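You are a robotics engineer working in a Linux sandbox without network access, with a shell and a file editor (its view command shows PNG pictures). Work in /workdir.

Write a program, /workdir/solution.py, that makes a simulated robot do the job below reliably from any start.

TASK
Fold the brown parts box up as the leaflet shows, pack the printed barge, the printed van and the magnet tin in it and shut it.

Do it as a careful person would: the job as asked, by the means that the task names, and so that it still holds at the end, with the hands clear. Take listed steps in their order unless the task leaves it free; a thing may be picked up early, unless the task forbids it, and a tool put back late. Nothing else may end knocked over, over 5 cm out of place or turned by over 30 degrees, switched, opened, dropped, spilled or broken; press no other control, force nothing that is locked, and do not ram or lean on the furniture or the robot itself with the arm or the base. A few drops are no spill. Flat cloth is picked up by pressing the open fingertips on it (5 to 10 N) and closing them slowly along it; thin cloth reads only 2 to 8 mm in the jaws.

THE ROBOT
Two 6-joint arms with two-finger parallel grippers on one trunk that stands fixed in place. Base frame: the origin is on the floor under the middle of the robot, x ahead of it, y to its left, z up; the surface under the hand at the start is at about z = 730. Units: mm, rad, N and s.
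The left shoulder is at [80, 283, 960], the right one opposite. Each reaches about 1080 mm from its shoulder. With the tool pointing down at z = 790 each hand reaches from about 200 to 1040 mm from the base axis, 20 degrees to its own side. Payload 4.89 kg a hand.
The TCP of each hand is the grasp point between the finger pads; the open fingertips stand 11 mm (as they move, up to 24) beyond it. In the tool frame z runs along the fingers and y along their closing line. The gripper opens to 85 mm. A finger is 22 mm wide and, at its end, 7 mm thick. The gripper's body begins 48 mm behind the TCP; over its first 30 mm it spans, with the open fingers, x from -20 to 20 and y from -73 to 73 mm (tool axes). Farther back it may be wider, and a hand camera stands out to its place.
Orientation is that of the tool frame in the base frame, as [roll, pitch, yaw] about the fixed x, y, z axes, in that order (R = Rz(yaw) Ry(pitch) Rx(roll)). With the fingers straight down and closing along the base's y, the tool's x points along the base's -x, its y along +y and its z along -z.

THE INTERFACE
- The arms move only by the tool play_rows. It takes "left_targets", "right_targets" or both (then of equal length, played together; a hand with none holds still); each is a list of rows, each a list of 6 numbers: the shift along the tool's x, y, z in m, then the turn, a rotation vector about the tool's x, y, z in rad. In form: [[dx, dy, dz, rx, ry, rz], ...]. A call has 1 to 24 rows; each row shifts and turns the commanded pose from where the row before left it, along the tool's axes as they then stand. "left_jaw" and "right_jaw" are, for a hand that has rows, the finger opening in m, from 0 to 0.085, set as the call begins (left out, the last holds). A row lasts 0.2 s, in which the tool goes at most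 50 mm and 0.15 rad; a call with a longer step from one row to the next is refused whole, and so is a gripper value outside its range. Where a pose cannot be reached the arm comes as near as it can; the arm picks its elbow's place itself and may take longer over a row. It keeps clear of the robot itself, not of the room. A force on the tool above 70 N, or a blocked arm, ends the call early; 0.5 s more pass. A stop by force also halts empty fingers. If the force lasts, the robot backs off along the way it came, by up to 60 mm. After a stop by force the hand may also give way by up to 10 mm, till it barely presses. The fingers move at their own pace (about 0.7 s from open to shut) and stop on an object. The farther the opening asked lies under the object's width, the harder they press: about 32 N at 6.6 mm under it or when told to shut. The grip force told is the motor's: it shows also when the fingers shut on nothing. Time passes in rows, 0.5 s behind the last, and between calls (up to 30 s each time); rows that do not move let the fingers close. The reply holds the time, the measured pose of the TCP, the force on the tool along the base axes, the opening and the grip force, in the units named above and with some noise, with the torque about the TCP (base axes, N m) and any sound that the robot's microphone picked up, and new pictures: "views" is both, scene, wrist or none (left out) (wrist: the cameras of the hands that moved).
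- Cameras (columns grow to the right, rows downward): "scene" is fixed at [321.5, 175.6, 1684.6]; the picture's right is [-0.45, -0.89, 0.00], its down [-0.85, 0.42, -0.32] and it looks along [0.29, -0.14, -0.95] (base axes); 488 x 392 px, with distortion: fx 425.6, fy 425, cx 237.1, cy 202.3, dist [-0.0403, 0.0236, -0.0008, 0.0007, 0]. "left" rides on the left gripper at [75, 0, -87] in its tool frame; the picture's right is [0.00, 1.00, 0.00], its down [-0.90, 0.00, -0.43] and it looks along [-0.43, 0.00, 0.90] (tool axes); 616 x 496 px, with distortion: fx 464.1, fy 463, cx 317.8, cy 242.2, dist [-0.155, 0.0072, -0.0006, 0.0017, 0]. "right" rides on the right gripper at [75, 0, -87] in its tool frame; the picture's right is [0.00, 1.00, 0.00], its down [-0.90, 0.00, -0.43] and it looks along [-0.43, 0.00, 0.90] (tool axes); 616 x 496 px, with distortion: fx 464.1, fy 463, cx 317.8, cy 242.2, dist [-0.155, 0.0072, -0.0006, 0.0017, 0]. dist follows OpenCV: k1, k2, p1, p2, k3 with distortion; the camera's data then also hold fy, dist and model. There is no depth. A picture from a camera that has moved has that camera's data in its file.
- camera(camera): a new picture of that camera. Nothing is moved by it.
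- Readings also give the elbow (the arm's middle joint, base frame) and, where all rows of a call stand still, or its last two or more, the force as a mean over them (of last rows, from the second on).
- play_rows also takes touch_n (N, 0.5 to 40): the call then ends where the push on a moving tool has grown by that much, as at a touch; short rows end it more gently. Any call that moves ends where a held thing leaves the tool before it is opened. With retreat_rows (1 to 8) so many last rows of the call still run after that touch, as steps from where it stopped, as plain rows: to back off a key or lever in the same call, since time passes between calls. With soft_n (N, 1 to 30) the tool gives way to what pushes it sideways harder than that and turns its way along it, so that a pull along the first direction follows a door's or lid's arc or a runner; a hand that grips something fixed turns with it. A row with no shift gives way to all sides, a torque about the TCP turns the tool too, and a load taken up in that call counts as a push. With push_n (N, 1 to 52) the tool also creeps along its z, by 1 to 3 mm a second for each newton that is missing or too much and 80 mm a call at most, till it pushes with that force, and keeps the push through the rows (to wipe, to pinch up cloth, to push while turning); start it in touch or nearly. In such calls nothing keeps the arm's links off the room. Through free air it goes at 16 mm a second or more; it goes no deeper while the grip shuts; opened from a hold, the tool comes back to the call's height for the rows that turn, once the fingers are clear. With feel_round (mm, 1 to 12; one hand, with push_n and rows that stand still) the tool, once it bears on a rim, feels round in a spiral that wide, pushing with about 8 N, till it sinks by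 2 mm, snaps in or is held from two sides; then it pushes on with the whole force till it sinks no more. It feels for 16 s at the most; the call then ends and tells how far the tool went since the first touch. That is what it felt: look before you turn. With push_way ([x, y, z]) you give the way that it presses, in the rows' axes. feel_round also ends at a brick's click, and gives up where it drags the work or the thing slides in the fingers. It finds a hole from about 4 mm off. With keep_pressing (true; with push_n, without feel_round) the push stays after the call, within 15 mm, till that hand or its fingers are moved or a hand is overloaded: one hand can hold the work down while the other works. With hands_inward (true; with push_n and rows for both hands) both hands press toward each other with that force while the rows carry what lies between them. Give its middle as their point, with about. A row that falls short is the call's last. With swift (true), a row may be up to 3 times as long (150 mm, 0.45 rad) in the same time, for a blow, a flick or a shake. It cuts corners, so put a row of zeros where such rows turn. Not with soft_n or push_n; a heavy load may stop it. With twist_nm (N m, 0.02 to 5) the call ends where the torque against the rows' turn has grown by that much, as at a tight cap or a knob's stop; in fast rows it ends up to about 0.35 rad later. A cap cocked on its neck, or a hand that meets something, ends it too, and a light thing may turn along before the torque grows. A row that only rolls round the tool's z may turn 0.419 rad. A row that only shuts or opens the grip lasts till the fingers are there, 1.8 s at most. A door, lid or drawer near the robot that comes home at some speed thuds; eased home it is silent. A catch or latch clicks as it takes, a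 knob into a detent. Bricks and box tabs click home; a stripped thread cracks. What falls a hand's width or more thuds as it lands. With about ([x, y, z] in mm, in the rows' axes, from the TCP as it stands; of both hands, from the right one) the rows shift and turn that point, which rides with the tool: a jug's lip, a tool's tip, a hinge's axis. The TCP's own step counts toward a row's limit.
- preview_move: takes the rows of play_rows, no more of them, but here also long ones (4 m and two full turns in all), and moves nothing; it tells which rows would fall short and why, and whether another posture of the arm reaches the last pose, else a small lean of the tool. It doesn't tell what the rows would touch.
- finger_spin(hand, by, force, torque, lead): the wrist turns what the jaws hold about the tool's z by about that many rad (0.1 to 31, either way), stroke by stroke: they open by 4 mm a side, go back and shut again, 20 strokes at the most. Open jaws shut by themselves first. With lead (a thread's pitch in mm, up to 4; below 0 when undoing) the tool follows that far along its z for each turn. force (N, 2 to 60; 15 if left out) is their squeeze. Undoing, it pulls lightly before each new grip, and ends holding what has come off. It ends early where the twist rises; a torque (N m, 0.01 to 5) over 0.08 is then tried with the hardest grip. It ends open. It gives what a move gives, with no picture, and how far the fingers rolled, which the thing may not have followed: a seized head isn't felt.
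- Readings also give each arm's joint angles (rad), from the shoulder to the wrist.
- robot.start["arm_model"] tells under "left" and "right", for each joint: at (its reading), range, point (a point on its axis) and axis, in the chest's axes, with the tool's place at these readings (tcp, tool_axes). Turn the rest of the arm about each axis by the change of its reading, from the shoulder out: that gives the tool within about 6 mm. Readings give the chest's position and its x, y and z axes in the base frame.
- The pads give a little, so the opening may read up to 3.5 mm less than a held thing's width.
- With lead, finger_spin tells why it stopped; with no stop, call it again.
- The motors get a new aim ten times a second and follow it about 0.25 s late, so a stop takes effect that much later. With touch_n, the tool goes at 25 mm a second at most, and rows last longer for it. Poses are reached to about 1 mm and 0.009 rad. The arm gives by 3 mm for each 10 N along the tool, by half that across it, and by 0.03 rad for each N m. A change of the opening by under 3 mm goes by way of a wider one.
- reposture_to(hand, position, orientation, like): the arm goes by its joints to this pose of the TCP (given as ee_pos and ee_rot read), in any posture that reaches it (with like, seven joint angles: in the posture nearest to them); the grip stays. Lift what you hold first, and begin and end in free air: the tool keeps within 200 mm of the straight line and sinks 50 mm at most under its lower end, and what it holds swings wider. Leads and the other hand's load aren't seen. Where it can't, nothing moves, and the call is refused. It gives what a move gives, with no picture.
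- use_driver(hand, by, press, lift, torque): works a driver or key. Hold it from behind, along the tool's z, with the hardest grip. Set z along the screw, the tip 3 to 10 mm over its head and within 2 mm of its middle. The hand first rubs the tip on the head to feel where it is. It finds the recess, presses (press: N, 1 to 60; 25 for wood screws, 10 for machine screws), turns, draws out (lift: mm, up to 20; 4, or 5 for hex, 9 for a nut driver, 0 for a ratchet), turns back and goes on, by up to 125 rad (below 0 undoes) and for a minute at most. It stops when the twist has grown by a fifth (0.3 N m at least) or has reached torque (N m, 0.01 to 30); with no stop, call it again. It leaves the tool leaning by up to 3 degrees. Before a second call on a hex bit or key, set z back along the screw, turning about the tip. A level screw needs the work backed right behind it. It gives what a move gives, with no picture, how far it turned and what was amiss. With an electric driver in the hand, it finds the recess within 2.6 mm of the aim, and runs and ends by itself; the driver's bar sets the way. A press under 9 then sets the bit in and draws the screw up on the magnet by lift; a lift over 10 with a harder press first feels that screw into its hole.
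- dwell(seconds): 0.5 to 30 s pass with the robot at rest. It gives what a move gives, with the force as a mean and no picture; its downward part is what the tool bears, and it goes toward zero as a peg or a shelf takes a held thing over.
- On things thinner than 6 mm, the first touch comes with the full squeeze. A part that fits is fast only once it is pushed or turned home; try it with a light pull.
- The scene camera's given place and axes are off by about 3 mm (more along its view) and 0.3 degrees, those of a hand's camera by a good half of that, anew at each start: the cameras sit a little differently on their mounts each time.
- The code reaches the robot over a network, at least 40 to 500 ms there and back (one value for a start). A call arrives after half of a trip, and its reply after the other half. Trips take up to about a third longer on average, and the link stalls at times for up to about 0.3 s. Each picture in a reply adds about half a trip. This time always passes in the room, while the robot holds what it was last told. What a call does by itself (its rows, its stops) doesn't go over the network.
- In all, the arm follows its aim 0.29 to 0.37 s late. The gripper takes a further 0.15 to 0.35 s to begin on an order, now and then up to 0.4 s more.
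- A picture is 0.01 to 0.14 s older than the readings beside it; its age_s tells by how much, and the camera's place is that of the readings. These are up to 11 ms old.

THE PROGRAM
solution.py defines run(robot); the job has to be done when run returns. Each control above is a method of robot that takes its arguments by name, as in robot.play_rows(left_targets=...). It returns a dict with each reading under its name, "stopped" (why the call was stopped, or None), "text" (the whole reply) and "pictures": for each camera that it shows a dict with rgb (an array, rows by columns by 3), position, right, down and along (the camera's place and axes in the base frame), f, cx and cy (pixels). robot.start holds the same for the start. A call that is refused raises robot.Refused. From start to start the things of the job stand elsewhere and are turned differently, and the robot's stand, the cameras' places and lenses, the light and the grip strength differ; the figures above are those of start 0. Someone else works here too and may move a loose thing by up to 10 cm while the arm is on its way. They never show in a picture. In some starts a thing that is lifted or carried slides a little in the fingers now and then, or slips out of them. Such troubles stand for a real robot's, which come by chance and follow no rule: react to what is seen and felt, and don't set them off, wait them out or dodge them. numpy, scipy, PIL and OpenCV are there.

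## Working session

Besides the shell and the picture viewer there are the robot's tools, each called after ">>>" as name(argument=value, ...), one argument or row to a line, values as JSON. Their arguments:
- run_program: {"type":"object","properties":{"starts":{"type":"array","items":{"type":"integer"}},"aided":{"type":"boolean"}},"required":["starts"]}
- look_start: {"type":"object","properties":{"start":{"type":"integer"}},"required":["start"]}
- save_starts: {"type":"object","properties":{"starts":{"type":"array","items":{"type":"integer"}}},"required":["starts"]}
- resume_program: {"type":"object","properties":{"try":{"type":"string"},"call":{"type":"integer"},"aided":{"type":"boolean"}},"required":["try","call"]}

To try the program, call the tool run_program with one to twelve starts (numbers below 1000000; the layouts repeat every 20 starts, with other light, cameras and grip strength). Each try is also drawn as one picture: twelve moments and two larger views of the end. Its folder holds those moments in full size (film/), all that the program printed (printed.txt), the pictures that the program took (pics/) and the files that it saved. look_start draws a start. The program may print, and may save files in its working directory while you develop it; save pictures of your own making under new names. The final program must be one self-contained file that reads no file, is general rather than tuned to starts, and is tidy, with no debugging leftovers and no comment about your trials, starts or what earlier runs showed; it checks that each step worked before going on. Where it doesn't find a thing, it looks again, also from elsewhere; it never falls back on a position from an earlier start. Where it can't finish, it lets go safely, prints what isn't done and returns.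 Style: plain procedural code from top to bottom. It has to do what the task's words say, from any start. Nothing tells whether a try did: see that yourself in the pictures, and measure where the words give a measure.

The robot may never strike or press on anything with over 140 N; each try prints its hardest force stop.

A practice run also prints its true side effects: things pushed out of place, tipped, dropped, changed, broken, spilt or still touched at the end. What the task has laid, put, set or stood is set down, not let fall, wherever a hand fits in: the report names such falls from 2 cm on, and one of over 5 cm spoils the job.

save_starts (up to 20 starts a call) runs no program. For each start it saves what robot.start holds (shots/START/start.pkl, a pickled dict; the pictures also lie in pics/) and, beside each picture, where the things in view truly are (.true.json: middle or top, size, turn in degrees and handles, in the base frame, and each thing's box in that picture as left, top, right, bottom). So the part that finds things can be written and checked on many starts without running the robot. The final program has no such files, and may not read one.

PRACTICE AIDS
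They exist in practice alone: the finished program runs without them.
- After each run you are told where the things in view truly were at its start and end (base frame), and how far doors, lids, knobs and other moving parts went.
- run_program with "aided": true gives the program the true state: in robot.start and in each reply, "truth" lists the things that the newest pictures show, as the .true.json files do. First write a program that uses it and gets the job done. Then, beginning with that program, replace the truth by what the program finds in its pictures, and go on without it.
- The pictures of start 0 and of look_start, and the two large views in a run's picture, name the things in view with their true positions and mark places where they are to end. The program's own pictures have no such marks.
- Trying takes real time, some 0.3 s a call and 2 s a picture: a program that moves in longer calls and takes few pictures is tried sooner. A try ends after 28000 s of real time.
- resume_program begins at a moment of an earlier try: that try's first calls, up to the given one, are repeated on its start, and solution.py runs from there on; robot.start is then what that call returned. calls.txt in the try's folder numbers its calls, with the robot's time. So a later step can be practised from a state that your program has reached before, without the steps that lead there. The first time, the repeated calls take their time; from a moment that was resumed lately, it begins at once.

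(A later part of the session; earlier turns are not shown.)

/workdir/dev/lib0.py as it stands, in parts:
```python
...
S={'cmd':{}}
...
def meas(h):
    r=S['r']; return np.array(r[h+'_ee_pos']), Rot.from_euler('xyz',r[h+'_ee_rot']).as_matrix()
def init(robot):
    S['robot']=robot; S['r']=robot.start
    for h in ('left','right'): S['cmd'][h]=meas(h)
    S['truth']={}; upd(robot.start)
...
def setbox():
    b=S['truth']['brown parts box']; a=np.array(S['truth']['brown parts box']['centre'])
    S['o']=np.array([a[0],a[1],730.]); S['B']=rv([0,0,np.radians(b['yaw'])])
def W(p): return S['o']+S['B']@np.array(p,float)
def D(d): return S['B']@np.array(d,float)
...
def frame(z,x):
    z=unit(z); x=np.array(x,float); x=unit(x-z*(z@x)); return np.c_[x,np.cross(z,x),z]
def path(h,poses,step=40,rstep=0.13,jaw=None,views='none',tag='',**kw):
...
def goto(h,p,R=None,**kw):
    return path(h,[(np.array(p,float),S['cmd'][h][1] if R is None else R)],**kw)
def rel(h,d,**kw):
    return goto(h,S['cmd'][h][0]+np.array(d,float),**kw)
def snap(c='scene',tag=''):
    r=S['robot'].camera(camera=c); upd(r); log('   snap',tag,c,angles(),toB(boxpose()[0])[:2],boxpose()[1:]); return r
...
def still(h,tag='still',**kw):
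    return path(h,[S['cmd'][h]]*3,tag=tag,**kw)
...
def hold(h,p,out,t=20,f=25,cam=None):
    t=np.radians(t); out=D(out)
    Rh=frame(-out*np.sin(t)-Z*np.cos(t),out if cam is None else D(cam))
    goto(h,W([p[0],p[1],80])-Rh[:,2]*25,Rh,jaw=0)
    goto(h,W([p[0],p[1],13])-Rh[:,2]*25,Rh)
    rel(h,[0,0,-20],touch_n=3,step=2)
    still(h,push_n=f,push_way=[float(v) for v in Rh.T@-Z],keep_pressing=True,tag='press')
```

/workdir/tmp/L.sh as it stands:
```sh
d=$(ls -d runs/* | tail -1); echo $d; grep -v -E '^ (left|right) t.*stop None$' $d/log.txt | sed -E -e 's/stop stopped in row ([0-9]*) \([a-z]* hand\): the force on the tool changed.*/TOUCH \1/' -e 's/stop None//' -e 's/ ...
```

>>> run_program(
  starts=[1],
  aided=true,
)

```text
start 1: the program ran to its end; ended at 230 s after 140 calls; force stops 0; side effects: order box is still touched; picture: runs/010_start1/film.png
truly, at the start (base frame, mm): brown parts box middle [558.0, -9.0, 731.0], turned -46.0 degrees; printed barge middle [360.0, 94.0, 739.0], turned 172.0 degrees; brown parts box inside top [559.0, -7.0, 733.0], turned -46.0 degrees; printed van middle [674.0, -198.0, 739.0], turned -97.0 degrees; magnet tin middle [844.0, -260.0, 738.0], turned -115.0 degrees; parts box leaflet middle [838.0, 245.0, 863.0], turned -44.0 degrees; brown parts box lid flap middle [729.0, 157.0, 731.0], turned to 0.0 degrees (shut 90.0, open 0.0); brown parts box left lid wing middle [613.0, 174.0, 731.0], turned to 0.0 degrees (shut 90.0, open 0.0); brown parts box lid middle [676.0, 105.0, 731.0], turned to -0.0 degrees (shut 90.0, open 0.0); brown parts box left back ear middle [546.0, 124.0, 731.0], turned to 0.0 degrees (shut 90.0, open 0.0); brown parts box right lid wing middle [742.0, 39.0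, 731.0], turned to 0.0 degrees (shut 90.0, open 0.0); brown parts box back wall middle [619.0, 50.0, 731.0], turned to -0.0 degrees (shut 90.0, open 0.0); brown parts box right front ear middle [568.0, -144.0, 731.0], turned to -0.0 degrees (shut 90.0, open 0.0); brown parts box right back ear middle [690.0, -25.0, 731.0], turned to 0.0 degrees (shut 90.0, open 0.0); brown parts box left side middle [486.0, 66.0, 731.0], turned to 0.0 degrees (shut 90.0, open 0.0); brown parts box right side middle [630.0, -83.0, 731.0], turned to 0.0 degrees (shut 90.0, open 0.0)
truly, at the end (base frame, mm): brown parts box middle [558.0, -9.0, 731.0], turned -46.0 degrees; printed barge middle [360.0, 94.0, 739.0], turned 172.0 degrees; printed van middle [674.0, -198.0, 739.0], turned -97.0 degrees; magnet tin middle [844.0, -260.0, 738.0], turned -115.0 degrees; brown parts box left side middle [486.0, 67.0, 732.0], turned to 0.3 degrees (shut 90.0, open 0.0); brown parts box right side middle [630.0, -84.0, 732.0], turned to -0.0 degrees (shut 90.0, open 0.0); brown parts box left back ear middle [547.0, 124.0, 732.0], turned to 0.2 degrees (shut 90.0, open 0.0); brown parts box left front ear middle [423.0, 7.0, 732.0], turned to 0.0 degrees (shut 90.0, open 0.0); brown parts box right back ear middle [690.0, -26.0, 732.0], turned to 0.1 degrees (shut 90.0, open 0.0); brown parts box front wall middle [497.0, -67.0, 732.0], turned to 0.0 degrees (shut 90.0, open 0.0); brown parts box back wall middle [619.0, 50.0, 731.0], turned to 0.1 degrees (shut 90.0, open 0.0); brown parts box right front ear middle [567.0, -144.0, 732.0], turned to -0.0 degrees (shut 90.0, open 0.0); brown parts box wall top middle [478.0, -85.0, 732.0], turned to -0.0 degrees (shut 90.0, open 0.0); brown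 parts box inner wall middle [460.0, -102.0, 732.0], turned to -0.0 degrees (shut 90.0, open 0.0); brown parts box left lid wing middle [613.0, 174.0, 732.0], turned to 0.0 degrees (shut 90.0, open 0.0); brown parts box lid middle [676.0, 104.0, 732.0], turned to -0.1 degrees (shut 90.0, open 0.0)
truly, parts that move: brown parts box lid flap turns from 90 (shut) to 0 (open) degrees: 0 at the start, 0 to 0 on the way, 0 at the end; brown parts box left lid wing turns from 90 (shut) to 0 (open) degrees: 0 at the start, 0 to 0 on the way, 0 at the end; brown parts box lid turns from 90 (shut) to 0 (open) degrees: -0 at the start, -0.1 to -0 on the way, -0.1 at the end; brown parts box left back ear turns from 90 (shut) to 0 (open) degrees: 0 at the start, 0 to 0.2 on the way, 0.2 at the end; brown parts box right lid wing turns from 90 (shut) to 0 (open) degrees: 0 at the start, 0 to 0 on the way, -0 at the end; brown parts box back wall turns from 90 (shut) to 0 (open) degrees: -0 at the start, -0 to 0.1 on the way, 0.1 at the end; brown parts box right front ear turns from 90 (shut) to 0 (open) degrees: -0 at the start, -0 to -0 on the way, -0 at the end; brown parts box right back ear turns from 90 (shut) to 0 (open) degrees: 0 at the start, 0 to 0.1 on the way, 0.1 at the end
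```

```bash
cd /workdir; bash tmp/L.sh 300 | grep -v TOUCH
```

```text
runs/010_start1
press [-68. -0.1 28.4] rerr 0.010 F [-3.2 -1.3 22.6] oF [ 0.1 0.4 -0.7] 
back -8 z0 -0.3 129.7,-0.2:0.4,2.4 127.4,0.0:1.4,2.4 127.4,0.0:0.4,2.2 126.2,-0.3:1.1,2.1 125.8,-0.3:3.9,1.7 125.8,-0.3:4.6,2.0 125.5,-0.3:6.1,1.3 125.3,-0.2:8.2,3.4
lift [127.4 -0.2 28.9] rerr 0.014 F [11.8 0.8 -0.8] oF [-4.9 0.1 24.2] 
 snap right rs=6 [0. 0.] (-46.0, 0)
back 0 z0 0.2 129.0,-0.4:2.3,2.0 128.2,-0.2:0.0,2.1 127.8,-0.2:1.9,4.5 127.2,-0.2:2.4,3.8 126.4,-0.3:2.9,4.2 125.8,-0.4:3.1,4.6 125.5,-0.4:5.6,4.4 125.1,-0.4:7.4,4.7
lift [130.8 -0.5 27.6] rerr 0.011 F [10.7 -0.4 -0.4] oF [-3.7 -1.1 25.1] 
 snap right rs=5 [0. 0.] (-46.0, 0)
pad 10 z0 0.8 128.8,-0.4:0.8,3.2 128.8,-0.4:0.6,2.6 127.4,-0.6:2.1,4.2 127.4,-0.6:1.7,3.6 126.4,-0.7:3.4,4.7 125.7,-0.6:3.1,5.9 125.4,-0.6:7.6,2.9 125.4,-0.6:7.9,3.4
lift [84.7 0.3 23.3] F [10.9 0.2 -0.1] oF [-3.6 -1.5 26.6] op 85.5 
 snap right rs=6 [0. 0.] (-46.0, 0)
back 10 z0 2.0 129.0,-0.3:1.2,2.2 128.7,-0.4:1.2,2.6 126.7,-0.2:1.6,1.9 125.9,-0.2:1.3,1.6 125.0,-0.2:0.7,1.7 124.5,0.0:2.6,4.6 124.1,0.5:3.2,5.0 123.2,0.7:3.5,6.1
lift [131.2 -0.2 28.8] F [-0.3 0.3 0.1] oF [-2.3 -1.2 25.9] 
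 snap right [0. 0.] (-46.0, 0)
pad 25 z0 2.2 128.9,-0.3:2.3,2.4 127.8,-0.2:1.5,3.7 126.8,-0.3:1.3,2.9 126.1,-0.3:0.3,2.1 124.8,-0.7:2.0,4.1 123.9,0.3:2.8,3.1 123.2,0.6:1.8,4.6 122.4,1.2:2.4,5.0
lift [86.8 0.5 34.9] F [ 0.8 -0.3 0.1] oF [-2.7 -1.3 26.4] op 84.9 
 snap right [0. 0.] (-46.0, 0)
back 25 z0 4.4 130.2,0.1:-0.1,1.8 128.9,0.1:-0.2,1.7 128.9,0.1:0.4,2.1 127.4,0.0:1.3,2.6 126.3,-0.1:0.2,1.1 125.4,0.1:0.0,2.8 124.0,-0.1:0.2,1.4 123.4,-0.1:1.1,2.4
lift [137.4 0.6 28.1] F [ 1.1 -0.2 0.7] oF [-1.7 -0.5 25. ] 
 snap right [0.7 0.7] (-46.0, 0)
side 0 z0 0.0 129.2,-0.1:1.0,2.2 128.0,0.0:-0.1,2.1 128.0,0.0:1.1,2.8 126.8,-0.2:2.7,1.6 126.7,-0.2:5.3,1.8 126.6,-0.1:8.1,0.9 126.5,-0.1:9.3,2.7 126.3,-0.1:12.6,1.3
lift [136.7 0.2 28.3] rerr 0.018 F [13.1 0.9 0.3] oF [-3.5 0.6 26.4] 
 snap right rs=6 [0. 0.] (-46.0, 0)
side -10 z0 0.1 128.1,-0.1:-0.3,2.7 127.2,-0.3:1.6,2.6 127.2,-0.3:1.4,2.1 126.7,-0.3:4.1,2.2 126.7,-0.3:4.2,2.1 126.7,0.0:8.7,1.7 126.4,0.0:12.4,0.8 126.3,0.0:12.2,1.3
lift [132.3 -0.2 30.4] rerr 0.015 F [13.8 -1.1 -0.1] oF [-5.6 0.3 26.6] 
 snap right rs=6 [0. 0.] (-46.0, 0)
```

```bash
cd /workdir
cat > dev/e2.py <<'EOF'
def run(robot):
    init(robot); setbox()
    hold('left',[-45,0],[-1,0,0],t=30)
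    Rw=frame(-Z,D([1,0,0])); off=-Rw[:,0]*11+Rw[:,2]*24
    goto('right',W([126.5+5,0,40])-off,Rw,jaw=0)
    goto('right',W([126.5+5,0,8])-off,Rw)
    rel('right',[0,0,-15],touch_n=2,step=1)
    rel('right',[0,0,-1.0])
    rel('right',D([-8,0,0]),step=2); still('right')
    p0=S['cmd']['right'][0]
    path('right',[(p0+D([-42*(1-np.cos(a)),0,1+42*np.sin(a)]),Rw) for a in np.radians([3,6,10,15,20,25,30,35,40])],step=30,tag='arc'); snap('right')
    def tip(a,r=33):
        a=np.radians(a); return W([81.5+r*np.cos(a)+1.5*np.sin(a),0,1.5+r*np.sin(a)-1.5*np.cos(a)])-off
    goto('right',W([81.5+25,0,20])-off); still('right'); snap('right')
    for a,b in ((90,W([81.5+1.5,0,20])-off),(110,tip(110)),(130,tip(130)),(150,tip(150)),(170,tip(170))):
        if a>110: path('right',[(tip(k),Rw) for k in range(110,a,10)],step=10)
        goto('right',b,step=10); still('right'); snap('right','at %d'%a)
        path('right',[(tip(k),Rw) for k in range(a,90,-10)]+[(W([81.5+45,0,22])-off,Rw)],step=10); snap('right','back')
        robot.dwell(seconds=10); snap('right','10s')
        goto('right',W([81.5+3,0,28])-off,step=10)
    goto('right',W([81.5+45,0,22])-off,step=10); snap('right','back')
    for i in range(3):
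        robot.dwell(seconds=30); snap('right','30s')
EOF
cat dev/lib0.py dev/e2.py > solution.py
```

```text
(no output)
```

>>> run_program(
  starts=[1],
  aided=true,
)

```text
start 1: the program ran to its end; ended at 227 s after 66 calls; force stops 0; side effects: order box is still touched; picture: runs/011_start1/film.png
truly, at the start (base frame, mm): brown parts box middle [558.0, -9.0, 731.0], turned -46.0 degrees; printed barge middle [360.0, 94.0, 739.0], turned 172.0 degrees; brown parts box inside top [559.0, -7.0, 733.0], turned -46.0 degrees; printed van middle [674.0, -198.0, 739.0], turned -97.0 degrees; magnet tin middle [844.0, -260.0, 738.0], turned -115.0 degrees; parts box leaflet middle [838.0, 245.0, 863.0], turned -44.0 degrees; brown parts box lid flap middle [729.0, 157.0, 731.0], turned to 0.0 degrees (shut 90.0, open 0.0); brown parts box left lid wing middle [613.0, 174.0, 731.0], turned to 0.0 degrees (shut 90.0, open 0.0); brown parts box lid middle [676.0, 105.0, 731.0], turned to -0.0 degrees (shut 90.0, open 0.0); brown parts box left back ear middle [546.0, 124.0, 731.0], turned to 0.0 degrees (shut 90.0, open 0.0); brown parts box right lid wing middle [742.0, 39.0, 731.0], turned to 0.0 degrees (shut 90.0, open 0.0); brown parts box back wall middle [619.0, 50.0, 731.0], turned to -0.0 degrees (shut 90.0, open 0.0); brown parts box right front ear middle [568.0, -144.0, 731.0], turned to -0.0 degrees (shut 90.0, open 0.0); brown parts box right back ear middle [690.0, -25.0, 731.0], turned to 0.0 degrees (shut 90.0, open 0.0); brown parts box left side middle [486.0, 66.0, 731.0], turned to 0.0 degrees (shut 90.0, open 0.0); brown parts box right side middle [630.0, -83.0, 731.0], turned to 0.0 degrees (shut 90.0,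 open 0.0)
truly, at the end (base frame, mm): brown parts box middle [559.0, -9.0, 731.0], turned -45.0 degrees; printed barge middle [360.0, 94.0, 739.0], turned 172.0 degrees; brown parts box inside top [561.0, -7.0, 733.0], turned -45.0 degrees; printed van middle [674.0, -198.0, 739.0], turned -97.0 degrees; magnet tin middle [844.0, -260.0, 738.0], turned -115.0 degrees; brown parts box left side middle [486.0, 65.0, 732.0], turned to 0.2 degrees (shut 90.0, open 0.0); brown parts box right side middle [617.0, -66.0, 754.0], turned to 90.8 degrees (shut 90.0, open 0.0); brown parts box right front ear middle [571.0, -135.0, 754.0], turned to -36.3 degrees (shut 90.0, open 0.0); brown parts box right back ear middle [683.0, -22.0, 754.0], turned to -36.4 degrees (shut 90.0, open 0.0); brown parts box left back ear middle [546.0, 124.0, 732.0], turned to 0.3 degrees (shut 90.0, open 0.0); brown parts box left front ear middle [425.0, 4.0, 732.0], turned to 0.0 degrees (shut 90.0, open 0.0); brown parts box front wall middle [500.0, -68.0, 732.0], turned to 0.0 degrees (shut 90.0, open 0.0); brown parts box back wall middle [619.0, 51.0, 731.0], turned to 0.1 degrees (shut 90.0, open 0.0); brown parts box wall top middle [481.0, -86.0, 732.0], turned to -0.0 degrees (shut 90.0, open 0.0); brown parts box inner wall middle [463.0, -104.0, 732.0], turned to -0.0 degrees (shut 90.0, open 0.0); brown parts box left lid wing middle [612.0, 175.0, 732.0], turned to 0.0 degrees (shut 90.0, open 0.0)
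truly, parts that move: brown parts box lid flap turns from 90 (shut) to 0 (open) degrees: 0 at the start, 0 to 0 on the way, 0 at the end; brown parts box left lid wing turns from 90 (shut) to 0 (open) degrees: 0 at the start, 0 to 0 on the way, 0 at the end; brown parts box lid turns from 90 (shut) to 0 (open) degrees: -0 at the start, -0 to -0 on the way, -0 at the end; brown parts box left back ear turns from 90 (shut) to 0 (open) degrees: 0 at the start, 0 to 0.3 on the way, 0.3 at the end; brown parts box right lid wing turns from 90 (shut) to 0 (open) degrees: 0 at the start, 0 to 0 on the way, 0 at the end; brown parts box back wall turns from 90 (shut) to 0 (open) degrees: -0 at the start, -0 to 0.3 on the way, 0.1 at the end; brown parts box right front ear turns from 90 (shut) to 0 (open) degrees: -0 at the start, -72.5 to -0 on the way, -36.3 at the end; brown parts box right back ear turns from 90 (shut) to 0 (open) degrees: 0 at the start, -72.4 to 0 on the way, -36.4 at the end
```

```bash
cd /workdir; bash tmp/L.sh 300 | grep -v TOUCH
```

```text
runs/011_start1
press [-58.1 0. 28.5] F [-4.3 -2.3 22.8] oF [0.2 0.5 0.3] 
still [137.2 0.1 24. ] F [ 9.1 -1.7 1.1] oF [-4.1 -1.6 25.3] 
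arc [128. -0.5 52.1] rerr 0.010 F [8.4 1.3 2.5] oF [-4.3 -2.5 26.1] 
 snap right rs=38 [0. 0.] (-46.0, 0)
still [126.8 0.2 51.5] rerr 0.026 F [23.1 -3.4 14. ] oF [-8.8 0.1 27.2] 
 snap right rs=37 [-0.7 0.7] (-46.0, 0)
still [103. 0.8 67.4] rerr 0.014 F [ 18.4 -10.8 50.2] oF [-11.1 1.1 25.4] 
 snap at 90 right rs=74 [-2.1 0.7] (-45.0, 0)
 snap back right rs=29 [-2.1 0.7] (-45.0, 0)
 snap 10s right rs=29 [-1.4 1.4] (-46.0, 0)
still [82.9 0. 69.1] F [-1.2 -6.7 27.9] oF [-5.4 0.5 24.7] 
 snap at 110 right rs=100 [-1.4 1.4] (-45.0, 0)
 snap back right rs=42 [-1.4 1.4] (-45.0, 0)
 snap 10s right rs=42 [-0.7 0.7] (-45.0, 0)
still [73.7 -0.3 51.4] F [ 3.1 -1.1 0.7] oF [-5.9 0.3 26.1] 
 snap at 130 right rs=127 [-0.7 0.7] (-45.0, 0)
 snap back right rs=70 [-0.7 0.7] (-45.0, 0)
 snap 10s right rs=70 [-0. 1.4] (-45.0, 0)
still [66.6 -0.6 46.8] F [6.1 0.2 7. ] oF [-4.7 0.2 26. ] 
 snap at 150 right rbe=-17 rfe=-17 rs=142 [-0. 1.4] (-45.0, 0)
 snap back right rbe=-4 rfe=-4 rs=81 [-0. 1.4] (-45.0, 0)
 snap 10s right rbe=-4 rfe=-4 rs=81 [-0. 1.4] (-45.0, 0)
still [61.1 -0.3 38.4] F [ 3.7 -3.1 12.3] oF [-2.5 -0.8 25.5] 
 snap at 170 right rbe=-72 rfe=-72 rs=159 [-0. 1.4] (-45.0, 0)
 snap back right rbe=-36 rfe=-36 rs=91 [-0. 1.4] (-45.0, 0)
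 snap 10s right rbe=-36 rfe=-36 rs=91 [-0. 1.4] (-45.0, 0)
 snap back right rbe=-36 rfe=-36 rs=91 [-0. 1.4] (-45.0, 0)
 snap 30s right rbe=-36 rfe=-36 rs=91 [-0. 1.4] (-45.0, 0)
 snap 30s right rbe=-36 rfe=-36 rs=91 [-0. 1.4] (-45.0, 0)
 snap 30s right rbe=-36 rfe=-36 rs=91 [0.7 0.7] (-45.0, 0)
```

```bash
cd /workdir
cat >> dev/lib0.py <<'EOF'
def unhold(h):
    S['cmd'][h]=(meas(h)[0],S['cmd'][h][1]); rel(h,[0,0,15]); rel(h,-S['cmd'][h][1][:,2]*40+[0,0,60])
def park(h):
    p=S['cmd'][h][0]; goto(h,[p[0],p[1],max(p[2],880)]); goto(h,[480,300 if h=='left' else -300,930],frame(-Z,[-1,0,0]))
def leanR(out,lam):
    lam=np.radians(lam); return frame(-D(out)*np.sin(lam)-Z*np.cos(lam),D(out))
def ctcp(H,out,R,u,z):
    return W(np.array(H)+np.array(out)*u+Z*z)-R@[-8,0,21]
def lift(h,H,out,L,top=60,i=3.):
    R=leanR(out,0); H=np.array([H[0],H[1],1.5])
    goto(h,ctcp(H,out,R,L+8,70),R,jaw=0); goto(h,ctcp(H,out,R,L+8,9))
    rel(h,[0,0,-15],touch_n=2,step=1); z0=S['cmd'][h][0][2]
    rel(h,[0,0,-1.0])
    p=ctcp(H,out,R,L+3-i,0); p[2]=z0-1
    goto(h,p,step=2); still(h,'edge')
    ps=[]
    for a in np.radians(np.r_[2,4,7,10:top+1:5]):
        e,n=L+3-i,1.5-3*a
        ps.append((p+D(out)*(e*np.cos(a)-n*np.sin(a)-e)+Z*(e*np.sin(a)+n*np.cos(a)-.5),R))
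    path(h,ps+ps[-1:]*2,tag='lifted'); snap(h)
    rel(h,D(out)*(L*.5+12),step=10)
def sweep_pts(H,out,L,R,lam,a0,a1,d=11):
    ps=[]; H=np.array([H[0],H[1],1.5]); l=np.radians(lam)
    for a in np.radians(np.linspace(a0,a1,int(abs(a1-a0)/8)+2)):
        e=np.array([np.cos(a),np.sin(a)]); n=np.array([-e[1],e[0]])
        if a<np.pi/2-l: c=L*e-1.5*n+d*np.array([-np.sin(l),-np.cos(l)])+3*np.array([np.cos(l),-np.sin(l)])
        else: c=(L-d)*e-4.5*n
        zmin=16*np.sin(l)+3+1.5-1.5
        if c[1]<zmin and a<1: c=c+(zmin-c[1])*np.array([np.tan(l),1])
        ps.append((ctcp(H,out,R,*c),R))
    return ps
def sweep(h,H,out,L,top,lam=20,dwell=0,first=True):
    R=leanR(out,lam); ps=sweep_pts(H,out,L,R,lam,15,top)
    if first: goto(h,ps[0][0]+D(out)*10+Z*20,R); goto(h,ps[0][0]+D(out)*10,R)
    path(h,ps+ps[-1:]*3,step=10,tag='swept'); snap(h,'at %d'%top)
    if dwell: S['robot'].dwell(seconds=dwell)
    path(h,ps[::-1][:-1],step=10); snap(h,'rest')
def earsweep(h,sx,sy,top,R,side=85,r=38,z=22,dwell=0):
    ps=[]
    hinge=np.array([sx*(81.5+(z+10)/np.tan(np.radians(side))),sy*58.5,z])
    V=np.array([[a*11,b*6.5,0] for a in (1,-1) for b in (1,-1)]+[[a*7,b*12,0] for a in (1,-1) for b in (1,-1)])@(S['B'].T@R).T
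    for a in np.radians(np.linspace(-35,top,22)):
        e=np.array([-sx*np.sin(a),sy*np.cos(a),0]); n=np.array([-sx*np.cos(a),-sy*np.sin(a),0])
        ps.append((W(hinge+r*e-n*(1.5+(V@n).max()))-R[:,2]*24,R))
    goto(h,ps[0][0]+Z*50,R,jaw=0)
    path(h,ps+ps[-1:]*3,step=15,tag='ear'); snap(h,'at %d'%top)
    if dwell: S['robot'].dwell(seconds=dwell)
    path(h,ps[::-1][:10],step=15); rel(h,Z*50); snap(h,'rest')
EOF
cat > dev/e3.py <<'EOF'
def run(robot):
    init(robot); setbox()
    hold('left',[-30,0],[-1,0,0],t=30)
    lift('right',[81.5,0],[1,0,0],45); snap('right','rest')
    sweep('right',[81.5,0],[1,0,0],45,125)
    sweep('right',[81.5,0],[1,0,0],45,125,first=False)
    sweep('right',[81.5,0],[1,0,0],45,125,first=False,dwell=30)
    sweep('right',[81.5,0],[1,0,0],45,145,first=False)
    rel('right',Z*60)
    R=leanR([1,0,0],0)
    earsweep('right',1,-1,120,R); earsweep('right',1,-1,160,R);  earsweep('right',1,1,170,R)
    unhold('left'); park('left'); park('right'); snap()
EOF
cat dev/lib0.py dev/e3.py > solution.py
```

```text
(no output)
```

>>> run_program(
  starts=[1],
  aided=true,
)

```text
start 1: the program ran to its end; ended at 155 s after 62 calls; force stops 0; side effects: none; picture: runs/012_start1/film.png
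truly, at the start (base frame, mm): brown parts box middle [558.0, -9.0, 731.0], turned -46.0 degrees; printed barge middle [360.0, 94.0, 739.0], turned 172.0 degrees; brown parts box inside top [559.0, -7.0, 733.0], turned -46.0 degrees; printed van middle [674.0, -198.0, 739.0], turned -97.0 degrees; magnet tin middle [844.0, -260.0, 738.0], turned -115.0 degrees; parts box leaflet middle [838.0, 245.0, 863.0], turned -44.0 degrees; brown parts box lid flap middle [729.0, 157.0, 731.0], turned to 0.0 degrees (shut 90.0, open 0.0); brown parts box left lid wing middle [613.0, 174.0, 731.0], turned to 0.0 degrees (shut 90.0, open 0.0); brown parts box lid middle [676.0, 105.0, 731.0], turned to -0.0 degrees (shut 90.0, open 0.0); brown parts box left back ear middle [546.0, 124.0, 731.0], turned to 0.0 degrees (shut 90.0, open 0.0); brown parts box right lid wing middle [742.0, 39.0, 731.0], turned to 0.0 degrees (shut 90.0, open 0.0); brown parts box back wall middle [619.0, 50.0, 731.0], turned to -0.0 degrees (shut 90.0, open 0.0); brown parts box right front ear middle [568.0, -144.0, 731.0], turned to -0.0 degrees (shut 90.0, open 0.0); brown parts box right back ear middle [690.0, -25.0, 731.0], turned to 0.0 degrees (shut 90.0, open 0.0); brown parts box left side middle [486.0, 66.0, 731.0], turned to 0.0 degrees (shut 90.0, open 0.0); brown parts box right side middle [630.0, -83.0, 731.0], turned to 0.0 degrees (shut 90.0, open 0.0)
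truly, at the end (base frame, mm): brown parts box middle [558.0, -9.0, 731.0], turned -46.0 degrees; printed barge middle [360.0, 94.0, 739.0], turned 172.0 degrees; brown parts box inside top [560.0, -8.0, 733.0], turned -46.0 degrees; printed van middle [674.0, -198.0, 739.0], turned -97.0 degrees; magnet tin middle [844.0, -260.0, 738.0], turned -115.0 degrees; brown parts box left lid wing middle [613.0, 174.0, 732.0], turned to 0.0 degrees (shut 90.0, open 0.0); brown parts box left back ear middle [547.0, 124.0, 732.0], turned to 0.2 degrees (shut 90.0, open 0.0); brown parts box right front ear middle [558.0, -96.0, 762.0], turned to 85.3 degrees (shut 90.0, open 0.0); brown parts box inner wall middle [461.0, -103.0, 732.0], turned to -0.0 degrees (shut 90.0, open 0.0); brown parts box wall top middle [479.0, -85.0, 732.0], turned to 0.5 degrees (shut 90.0, open 0.0); brown parts box left side middle [486.0, 66.0, 732.0], turned to 0.2 degrees (shut 90.0, open 0.0); brown parts box front wall middle [498.0, -67.0, 732.0], turned to 0.0 degrees (shut 90.0, open 0.0); brown parts box right side middle [620.0, -73.0, 753.0], turned to 70.3 degrees (shut 90.0, open 0.0); brown parts box lid middle [676.0, 105.0, 732.0], turned to -0.1 degrees (shut 90.0, open 0.0); brown parts box back wall middle [619.0, 50.0, 732.0], turned to 0.1 degrees (shut 90.0, open 0.0); brown parts box lid flap middle [730.0, 156.0, 732.0], turned to -0.0 degrees (shut 90.0, open 0.0)
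truly, parts that move: brown parts box lid flap turns from 90 (shut) to 0 (open) degrees: 0 at the start, 0 to 0 on the way, -0 at the end; brown parts box left lid wing turns from 90 (shut) to 0 (open) degrees: 0 at the start, 0 to 0 on the way, 0 at the end; brown parts box lid turns from 90 (shut) to 0 (open) degrees: -0 at the start, -0.1 to -0 on the way, -0.1 at the end; brown parts box left back ear turns from 90 (shut) to 0 (open) degrees: 0 at the start, 0 to 0.2 on the way, 0.2 at the end; brown parts box right lid wing turns from 90 (shut) to 0 (open) degrees: 0 at the start, 0 to 0 on the way, -0 at the end; brown parts box back wall turns from 90 (shut) to 0 (open) degrees: -0 at the start, -0 to 0.2 on the way, 0.1 at the end; brown parts box right front ear turns from 90 (shut) to 0 (open) degrees: -0 at the start, -11.7 to 155.8 on the way, 85.3 at the end; brown parts box right back ear turns from 90 (shut) to 0 (open) degrees: 0 at the start, -11.6 to 164 on the way, 90.1 at the end
```

```bash
cd /workdir; bash tmp/L.sh 300 | grep -v TOUCH
```

```text
runs/012_start1
press [-43.1 -0. 28.4] F [-4. -1.7 24.1] oF [-0. 0.3 0.2] 
edge [136.9 0.1 24.3] F [6. 0.6 0.3] oF [-4.3 -1.4 25.3] 
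lifted [115.9 -0.7 63.1] rerr 0.010 F [ 7.1 -3.3 6.7] oF [-4.9 -0.9 23.5] 
 snap right rs=56 [0. 0.] (-46.0, 0)
 snap rest right rs=26 [0. 0.] (-46.0, 0)
swept [80.9 -0.1 49.5] F [ 3.5 0.1 -0.1] oF [-4.5 -1.9 25.4] 
 snap at 125 right rs=125 [0. 0.] (-46.0, 0)
 snap rest right rs=67 [0. 0.] (-46.0, 0)
swept [81.3 -0.1 50.2] F [3.4 1.1 0.5] oF [-4. -1.3 24.3] 
 snap at 125 right rs=124 [0. 0.] (-46.0, 0)
 snap rest right rs=70 [0. 0.] (-46.0, 0)
swept [81.4 -0.6 49.3] F [2.5 1. 0.8] oF [-3.5 -0.7 23.7] 
 snap at 125 right rs=125 [0. 0.] (-46.0, 0)
 snap rest right rs=74 [0. 0.] (-46.0, 0)
swept [73.5 -0.2 44.1] F [ 6. -2. 5.2] oF [-3.7 -0.2 23. ] 
 snap at 145 right rbe=-12 rfe=-12 rs=140 [0.7 0.7] (-46.0, 0)
 snap rest right rbe=-1 rfe=-1 rs=80 [0.7 0.7] (-46.0, 0)
ear [ 43. -58.9 45.8] F [-0.1 -1.1 0.2] oF [-2.6 1.1 23.4] 
ear [ 43.9 -53.6 46.1] F [ 0.6 -0.7 -1.1] oF [-2.2 1.2 24.5] 
 snap at 120 right rbe=-1 rfe=118 rs=85 [0. 0.] (-46.0, 0)
 snap rest right rbe=-1 rfe=64 rs=78 [0. 0.] (-46.0, 0)
ear [ 54.3 -33. 45.5] F [-0.1 -0.4 0.2] oF [-2.9 -0.3 24. ] 
ear [ 59.3 -28. 45.9] F [-0.4 -0.1 0.3] oF [-2.7 -0.3 23.8] 
 snap at 160 right rbe=-1 rfe=156 rs=72 [0. 0.] (-46.0, 0)
 snap rest right rbe=-1 rfe=85 rs=72 [0.7 0.7] (-46.0, 0)
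ear [56.9 27.4 46.3] F [-0.5 0.5 0.1] oF [-2.9 1.3 25.9] 
ear [64.4 23.8 46.3] F [ 0. -0.3 -0.6] oF [-3. -0.2 26.3] 
 snap at 170 right rbe=164 rfe=85 rs=70 [0.7 0.7] (-46.0, 0)
 snap rest right rbe=90 rfe=85 rs=70 [0.7 0.7] (-46.0, 0)
 snap scene rfe=85 rs=70 [0. 0.] (-46.0, 0)
```

```bash
cd /workdir
python3 - <<'EOF'
s=open('dev/lib0.py').read()
s=s.replace("path(h,ps+ps[-1:]*3,step=15,tag='ear'); snap(h,'at %d'%top)","path(h,ps+ps[-1:]*3,step=15)")
s=s.replace("path(h,ps+ps[-1:]*3,step=10,tag='swept'); snap(h,'at %d'%top)","path(h,ps+ps[-1:]*3,step=10,tag='swept')")
s+='''
def chain(al,be):
    # front wall al, total top fold be: hinge of inner wall and its direction, in (outward u, z) from the front crease
    al,be=np.radians([al,be]); E=lambda a:np.array([np.cos(a),np.sin(a)])
    return 45*E(al)+6.7*E(al+be/2),E(al+be),E(al+be+np.pi/2)
'''
open('dev/lib0.py','w').write(s)
EOF
cat > dev/e3.py <<'EOF'
def run(robot):
    init(robot); setbox()
    hold('left',[-20,0],[-1,0,0],t=30)
    lift('right',[81.5,0],[1,0,0],45)
    sweep('right',[81.5,0],[1,0,0],45,152,dwell=5); rel('right',Z*70)
    unhold('left'); park('left')
    hold('right',[15,0],[1,0,0],t=30)
    lift('left',[-81.5,0],[-1,0,0],45)
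    sweep('left',[-81.5,0],[-1,0,0],45,152,dwell=5); rel('left',Z*70)
    R=leanR([-1,0,0],10)
    earsweep('left',-1,-1,168,R,side=78); earsweep('left',-1,1,168,R,side=78)
    park('left'); unhold('right'); park('right')
    hold('left',[-15,0],[-1,0,0],t=30)
    R=leanR([1,0,0],10); goto('right',W([150,-90,150]),R)
    earsweep('right',1,-1,168,R,side=78); earsweep('right',1,1,168,R,side=78)
    rel('right',D([80,0,50])); park('right'); unhold('left'); snap()
    hold('left',[0,12],[0,1,0],t=30)
    goto('right',W([0,-170,150]),leanR([0,-1,0],0))
    lift('right',[0,-110],[0,-1,0],46,top=65); snap('right','rest')
EOF
cat dev/lib0.py dev/e3.py > solution.py
```

```text
(no output)
```

>>> run_program(
  starts=[1],
  aided=true,
)

```text
start 1: the program ran to its end; ended at 213 s after 101 calls; force stops 1, the hardest at 70 N; side effects: order box is still touched; picture: runs/013_start1/film.png
truly, at the start (base frame, mm): brown parts box middle [558.0, -9.0, 731.0], turned -46.0 degrees; printed barge middle [360.0, 94.0, 739.0], turned 172.0 degrees; brown parts box inside top [559.0, -7.0, 733.0], turned -46.0 degrees; printed van middle [674.0, -198.0, 739.0], turned -97.0 degrees; magnet tin middle [844.0, -260.0, 738.0], turned -115.0 degrees; parts box leaflet middle [838.0, 245.0, 863.0], turned -44.0 degrees; brown parts box lid flap middle [729.0, 157.0, 731.0], turned to 0.0 degrees (shut 90.0, open 0.0); brown parts box left lid wing middle [613.0, 174.0, 731.0], turned to 0.0 degrees (shut 90.0, open 0.0); brown parts box lid middle [676.0, 105.0, 731.0], turned to -0.0 degrees (shut 90.0, open 0.0); brown parts box left back ear middle [546.0, 124.0, 731.0], turned to 0.0 degrees (shut 90.0, open 0.0); brown parts box right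 lid wing middle [742.0, 39.0, 731.0], turned to 0.0 degrees (shut 90.0, open 0.0); brown parts box back wall middle [619.0, 50.0, 731.0], turned to -0.0 degrees (shut 90.0, open 0.0); brown parts box right front ear middle [568.0, -144.0, 731.0], turned to -0.0 degrees (shut 90.0, open 0.0); brown parts box right back ear middle [690.0, -25.0, 731.0], turned to 0.0 degrees (shut 90.0, open 0.0); brown parts box left side middle [486.0, 66.0, 731.0], turned to 0.0 degrees (shut 90.0, open 0.0); brown parts box right side middle [630.0, -83.0, 731.0], turned to 0.0 degrees (shut 90.0, open 0.0)
truly, at the end (base frame, mm): brown parts box middle [602.0, -35.0, 731.0], turned -40.0 degrees; printed barge middle [360.0, 94.0, 739.0], turned 172.0 degrees; brown parts box inside top [603.0, -34.0, 733.0], turned -40.0 degrees; printed van middle [674.0, -198.0, 739.0], turned -97.0 degrees; magnet tin middle [844.0, -260.0, 738.0], turned -115.0 degrees; brown parts box left side middle [524.0, 31.0, 740.0], turned to 21.6 degrees (shut 90.0, open 0.0); brown parts box left back ear middle [578.0, 95.0, 740.0], turned to 0.1 degrees (shut 90.0, open 0.0); brown parts box back wall middle [657.0, 29.0, 731.0], turned to 0.2 degrees (shut 90.0, open 0.0); brown parts box inner wall middle [515.0, -139.0, 732.0], turned to -0.0 degrees (shut 90.0, open 0.0); brown parts box front wall middle [548.0, -99.0, 732.0], turned to 0.1 degrees (shut 90.0, open 0.0); brown parts box left front ear middle [468.0, -35.0, 739.0], turned to -1.2 degrees (shut 90.0, open 0.0); brown parts box wall top middle [531.0, -119.0, 732.0], turned to 0.0 degrees (shut 90.0, open 0.0); brown parts box right side middle [666.0, -89.0, 754.0], turned to 85.6 degrees (shut 90.0, open 0.0); brown parts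 box right back ear middle [723.0, -28.0, 753.0], turned to -9.7 degrees (shut 90.0, open 0.0); brown parts box lid middle [708.0, 90.0, 732.0], turned to -0.2 degrees (shut 90.0, open 0.0); brown parts box left lid wing middle [638.0, 152.0, 732.0], turned to 0.0 degrees (shut 90.0, open 0.0)
truly, parts that move: brown parts box lid flap turns from 90 (shut) to 0 (open) degrees: 0 at the start, 0 to 0 on the way, 0 at the end; brown parts box left lid wing turns from 90 (shut) to 0 (open) degrees: 0 at the start, 0 to 0 on the way, 0 at the end; brown parts box lid turns from 90 (shut) to 0 (open) degrees: -0 at the start, -0.5 to -0 on the way, -0.2 at the end; brown parts box left back ear turns from 90 (shut) to 0 (open) degrees: 0 at the start, 0 to 0.1 on the way, 0.1 at the end; brown parts box right lid wing turns from 90 (shut) to 0 (open) degrees: 0 at the start, 0 to 0.1 on the way, 0.1 at the end; brown parts box back wall turns from 90 (shut) to 0 (open) degrees: -0 at the start, -0 to 0.6 on the way, 0.2 at the end; brown parts box right front ear turns from 90 (shut) to 0 (open) degrees: -0 at the start, -27.9 to -0 on the way, -12.5 at the end; brown parts box right back ear turns from 90 (shut) to 0 (open) degrees: 0 at the start, -27.9 to 0.1 on the way, -9.7 at the end
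```

```bash
cd /workdir; bash tmp/L.sh 300 | grep -v TOUCH; tail -2 runs/013*/calls.txt
```

```text
runs/013_start1
press [-33.3 -0.4 28.5] F [-3.5 -1.9 22.6] oF [0.2 0.5 0.3] 
edge [137. 0.7 24.4] rerr 0.011 F [ 6.5 0.7 -0.6] oF [-2.5 -1.6 25.6] 
lifted [113.3 0.4 60.7] F [-1. 0.3 0.4] oF [-2.5 -1.2 26.1] 
 snap right rs=10 [0. 0.] (-46.0, 0)
swept [71.9 -0.1 41.5] F [ 9.6 -4. 8.3] oF [-3.8 -0.6 25.5] 
 snap rest right rbe=-13 rfe=-13 rs=86 [-0.7 0.7] (-46.0, 0)
press [29.8 -0.8 28.6] F [-3.4 -6.4 25.3] oF [-0.1 -0.1 0.5] 
edge [-137.6 0.4 24.1] F [-8. -0.2 7.5] oF [-2.3 -4.5 25.2] 
lifted [-116.8 0.6 62. ] F [-11.1 0. 10.7] oF [ 0.6 -3.2 24. ] 
 snap left ls=55 rbe=-13 rfe=-13 rs=86 [1.4 1.4] (-46.0, 0)
swept [-145. 1.3 26.3] F [ 0.1 -0.1 -1.1] oF [ 0.3 -0.3 3.7] stop stopped in row 3 (left hand): the force on the tool passed its limit at 70 N (the readings are from after the stop); the commanded pose is now the measured one stops so far: 1, the hardest at 70 N stopped in row 3 (left hand): the for
 [-135.3 -0.9 28. ] F [-0.1 -1. -0.3] oF [ 1. -0.1 3.6] stops so far: 1, the hardest at 70 N
 [-139. -0.7 26.3] F [-0.1 0.3 1.2] oF [ 1.3 -0. 3.4] stops so far: 1, the hardest at 70 N
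 snap rest left ls=27 rbe=-13 rfe=-13 rs=85 [46.6 6.5] (-44.0, 0)
 [-137.9 -0.4 97.7] F [-0.1 -0.2 0.8] oF [2. 0.2 2.6] stops so far: 1, the hardest at 70 N
 [-127.6 -82.2 95.9] F [ 0.2 0.2 -0.6] oF [-0.1 0.8 3.7] stops so far: 1, the hardest at 70 N
 [-66. -30.1 44.7] F [0.7 0.7 0.5] oF [1.1 0.2 4.9] stops so far: 1, the hardest at 70 N
 [-71.7 -27. 44.9] F [-0.3 0.1 -0.8] oF [ 0.1 -0.4 4.9] stops so far: 1, the hardest at 70 N
 [-58.4 -80.8 44.7] F [ 0.4 0.1 -0.6] oF [ 0.5 -0.9 3.3] stops so far: 1, the hardest at 70 N
 [-57.6 -81.3 94.1] F [-0. 0.1 -0.1] oF [ 1. -1.3 3.3] stops so far: 1, the hardest at 70 N
 snap rest left lfe=-2 ls=22 rbe=-13 rfe=-13 rs=85 [46.6 6.5] (-44.0, 0)
 [-126.6 78.8 95.9] F [-0.3 0.6 -0.1] oF [ 0.5 -0.8 5.2] stops so far: 1, the hardest at 70 N
 [-65.3 26.8 45.1] F [-0.6 0.1 0.1] oF [ 0.8 -0.2 2.5] stops so far: 1, the hardest at 70 N
 [-71. 22.4 45. ] F [-0.3 -1.3 0.4] oF [-0.2 0.3 4. ] stops so far: 1, the hardest at 70 N
 [-56.8 75.9 45.2] F [ 0.4 -0.5 -0.3] oF [ 0.7 -0.9 3.8] stops so far: 1, the hardest at 70 N
 [-56.8 76.2 95. ] F [ 0.2 0.6 -0.8] oF [ 0.5 -0.1 3.3] stops so far: 1, the hardest at 70 N
 snap rest left lfe=-1 ls=22 rbe=-13 rfe=-12 rs=85 [46.6 6.5] (-44.0, 0)
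 [-56.8 75.9 150. ] F [ 1.2 0.4 -0.1] oF [1.3 0.1 2. ] stops so far: 1, the hardest at 70 N
 [-275.7 157.9 199. ] F [-0.5 -0.4 0. ] oF [ 0.2 -1.3 4.5] stops so far: 1, the hardest at 70 N
 [30.3 0.3 42.2] F [-0.1 -0.5 0.4] oF [-0.5 0.9 -0.5] stops so far: 1, the hardest at 70 N
 [ 50.2 -0.5 138.6] F [-0.2 0.8 0.2] oF [-0.9 0.1 0.5] stops so far: 1, the hardest at 70 N
 [ 50.4 -0.6 149.7] F [ 0. -0.6 -0.1] oF [ 0.3 0.2 -0.1] stops so far: 1, the hardest at 70 N
 [ 155.8 -258. 197.8] F [-0.6 -0.3 0.6] oF [ 0.6 -0.2 -0.4] stops so far: 1, the hardest at 70 N
 [-27.3 -3. 100. ] F [ 0.4 -0.3 0.5] oF [-0.6 0.1 0.3] stops so far: 1, the hardest at 70 N
 [-28.2 -4. 32.6] F [-0.5 0.1 -0.7] oF [ 0.9 -0.1 0.2] stops so far: 1, the hardest at 70 N
press [-28. -3.2 28.5] F [-4.5 -0.6 24.8] oF [0.6 1.4 0. ] stops so far: 1, the hardest at 70 N
 [150.3 -88.6 147.6] F [-1.4 0.4 0. ] oF [-3.1 -1.3 24.3] stops so far: 1, the hardest at 70 N
 [126.5 -81.9 94.9] F [-0.4 -0.1 0.6] oF [-3.8 -1.9 27.1] stops so far: 1, the hardest at 70 N
 [ 66.1 -28.7 43.8] F [ 0.4 -0.4 -0.1] oF [-3.1 -1.3 25.3] stops so far: 1, the hardest at 70 N
 [ 71.6 -23.8 44.2] F [-0.1 -0.8 -1. ] oF [-3.3 0. 26.2] stops so far: 1, the hardest at 70 N
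 [ 58.4 -79.2 43.6] F [-0.3 0.1 0.7] oF [-3.5 -0.6 25. ] stops so far: 1, the hardest at 70 N
 [ 57.6 -77.1 93.9] F [ 0.2 -0.5 0.2] oF [-2.2 -0.5 25.1] stops so far: 1, the hardest at 70 N
 snap rest right lfe=-1 ls=22 rbe=-12 rfe=-12 rs=85 [47.3 5.8] (-44.0, 0)
 [125.9 82.2 91.9] F [ 0.6 -0.1 0.6] oF [-2.5 -1.6 24.4] stops so far: 1, the hardest at 70 N
 [66.8 28.6 44. ] F [ 1.3 0.1 -0.3] oF [ 3.2 2. 26.3] stops so far: 1, the hardest at 70 N
 [72.1 24.7 43.2] F [-0. 1.3 -1. ] oF [ 2.5 2.3 25.1] stops so far: 1, the hardest at 70 N
 [57.7 78.7 43.1] F [ 1.1 -0.5 0.7] oF [ 2.7 1.7 25.5] stops so far: 1, the hardest at 70 N
 [58.5 77.7 93.6] F [ 0.8 -0.6 0.2] oF [ 3.4 2.3 25.3] stops so far: 1, the hardest at 70 N
 snap rest right lfe=-1 ls=22 rbe=-10 rs=86 [48.6 12.9] (-40.0, 0)
 [139.9 79.5 143.3] F [-0.4 0.1 -0.1] oF [ 2.9 2. 24.8] stops so far: 1, the hardest at 70 N
 [138.5 79.6 147.7] F [-0.3 -0.1 0.2] oF [ 3.5 1.9 25.2] stops so far: 1, the hardest at 70 N
 [ 155.8 -259.2 197. ] F [ 0.4 -0.3 -1.2] oF [ 3.7 1.8 24.8] stops so far: 1, the hardest at 70 N
 [-27.3 -3.1 30.3] F [-0.5 0.3 0.5] oF [ 0.2 -0.3 0.3] stops so far: 1, the hardest at 70 N
 [-47.2 -3.5 126.3] F [ 0.3 -0.1 0.2] oF [-0.7 -0. -0.1] stops so far: 1, the hardest at 70 N
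 snap scene lfe=-1 ls=22 rbe=-10 rfe=-12 rs=86 [48.6 12.9] (-40.0, 0)
 [-2.6 22.4 90.2] rerr 0.012 F [-0. 0.6 0.1] oF [-0. 0.4 0.6] stops so far: 1, the hardest at 70 N
 [-1.7 23.3 28.6] rerr 0.011 F [-3.4 -1.5 15.2] oF [0.3 0.9 0.1] stops so far: 1, the hardest at 70 N
press [-1.5 23.8 28.5] rerr 0.010 F [-5.5 -2.1 23.8] oF [0.1 0.1 0.1] stops so far: 1, the hardest at 70 N
 [ 0.2 -171.9 146.9] F [ 0.1 -0.4 -0.6] oF [-4.8 -2. 24.9] stops so far: 1, the hardest at 70 N
 [ -0.2 -172.8 90. ] F [0.3 0.6 0.3] oF [-4.3 -2.4 25.5] stops so far: 1, the hardest at 70 N
 [ -0.1 -174.1 27.4] F [ 0.1 -0.5 -0.2] oF [-4.7 -2.1 24.9] stops so far: 1, the hardest at 70 N
 [ -0.1 -172.6 23.9] F [-1.2 -2.4 4.5] oF [-5. -2. 24.7] stops so far: 1, the hardest at 70 N
 [ 0.5 -162.7 23.9] F [0.8 0. 1.3] oF [-5.8 -2.4 24.3] stops so far: 1, the hardest at 70 N
edge [ 0.5 -162.7 24. ] F [-1. -0.7 2.5] oF [-3.9 -2.2 24.2] stops so far: 1, the hardest at 70 N
lifted [ 1.2 -139.2 62.6] F [0.2 0.2 0.2] oF [-3.6 -1.7 24.4] stops so far: 1, the hardest at 70 N
 snap right lfe=-1 ls=22 rbe=-10 rs=86 [49.3 13.6] (-40.0, 0)
 [ 1.5 -174.1 63.4] F [-0.2 -0.2 -0.3] oF [-3.9 -1.9 22.8] stops so far: 1, the hardest at 70 N
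 snap rest right lfe=-1 ls=22 rbe=-10 rs=86 [49.3 13.6] (-40.0, 0)
100 212.7 s play_rows
101 213.0 s camera
```

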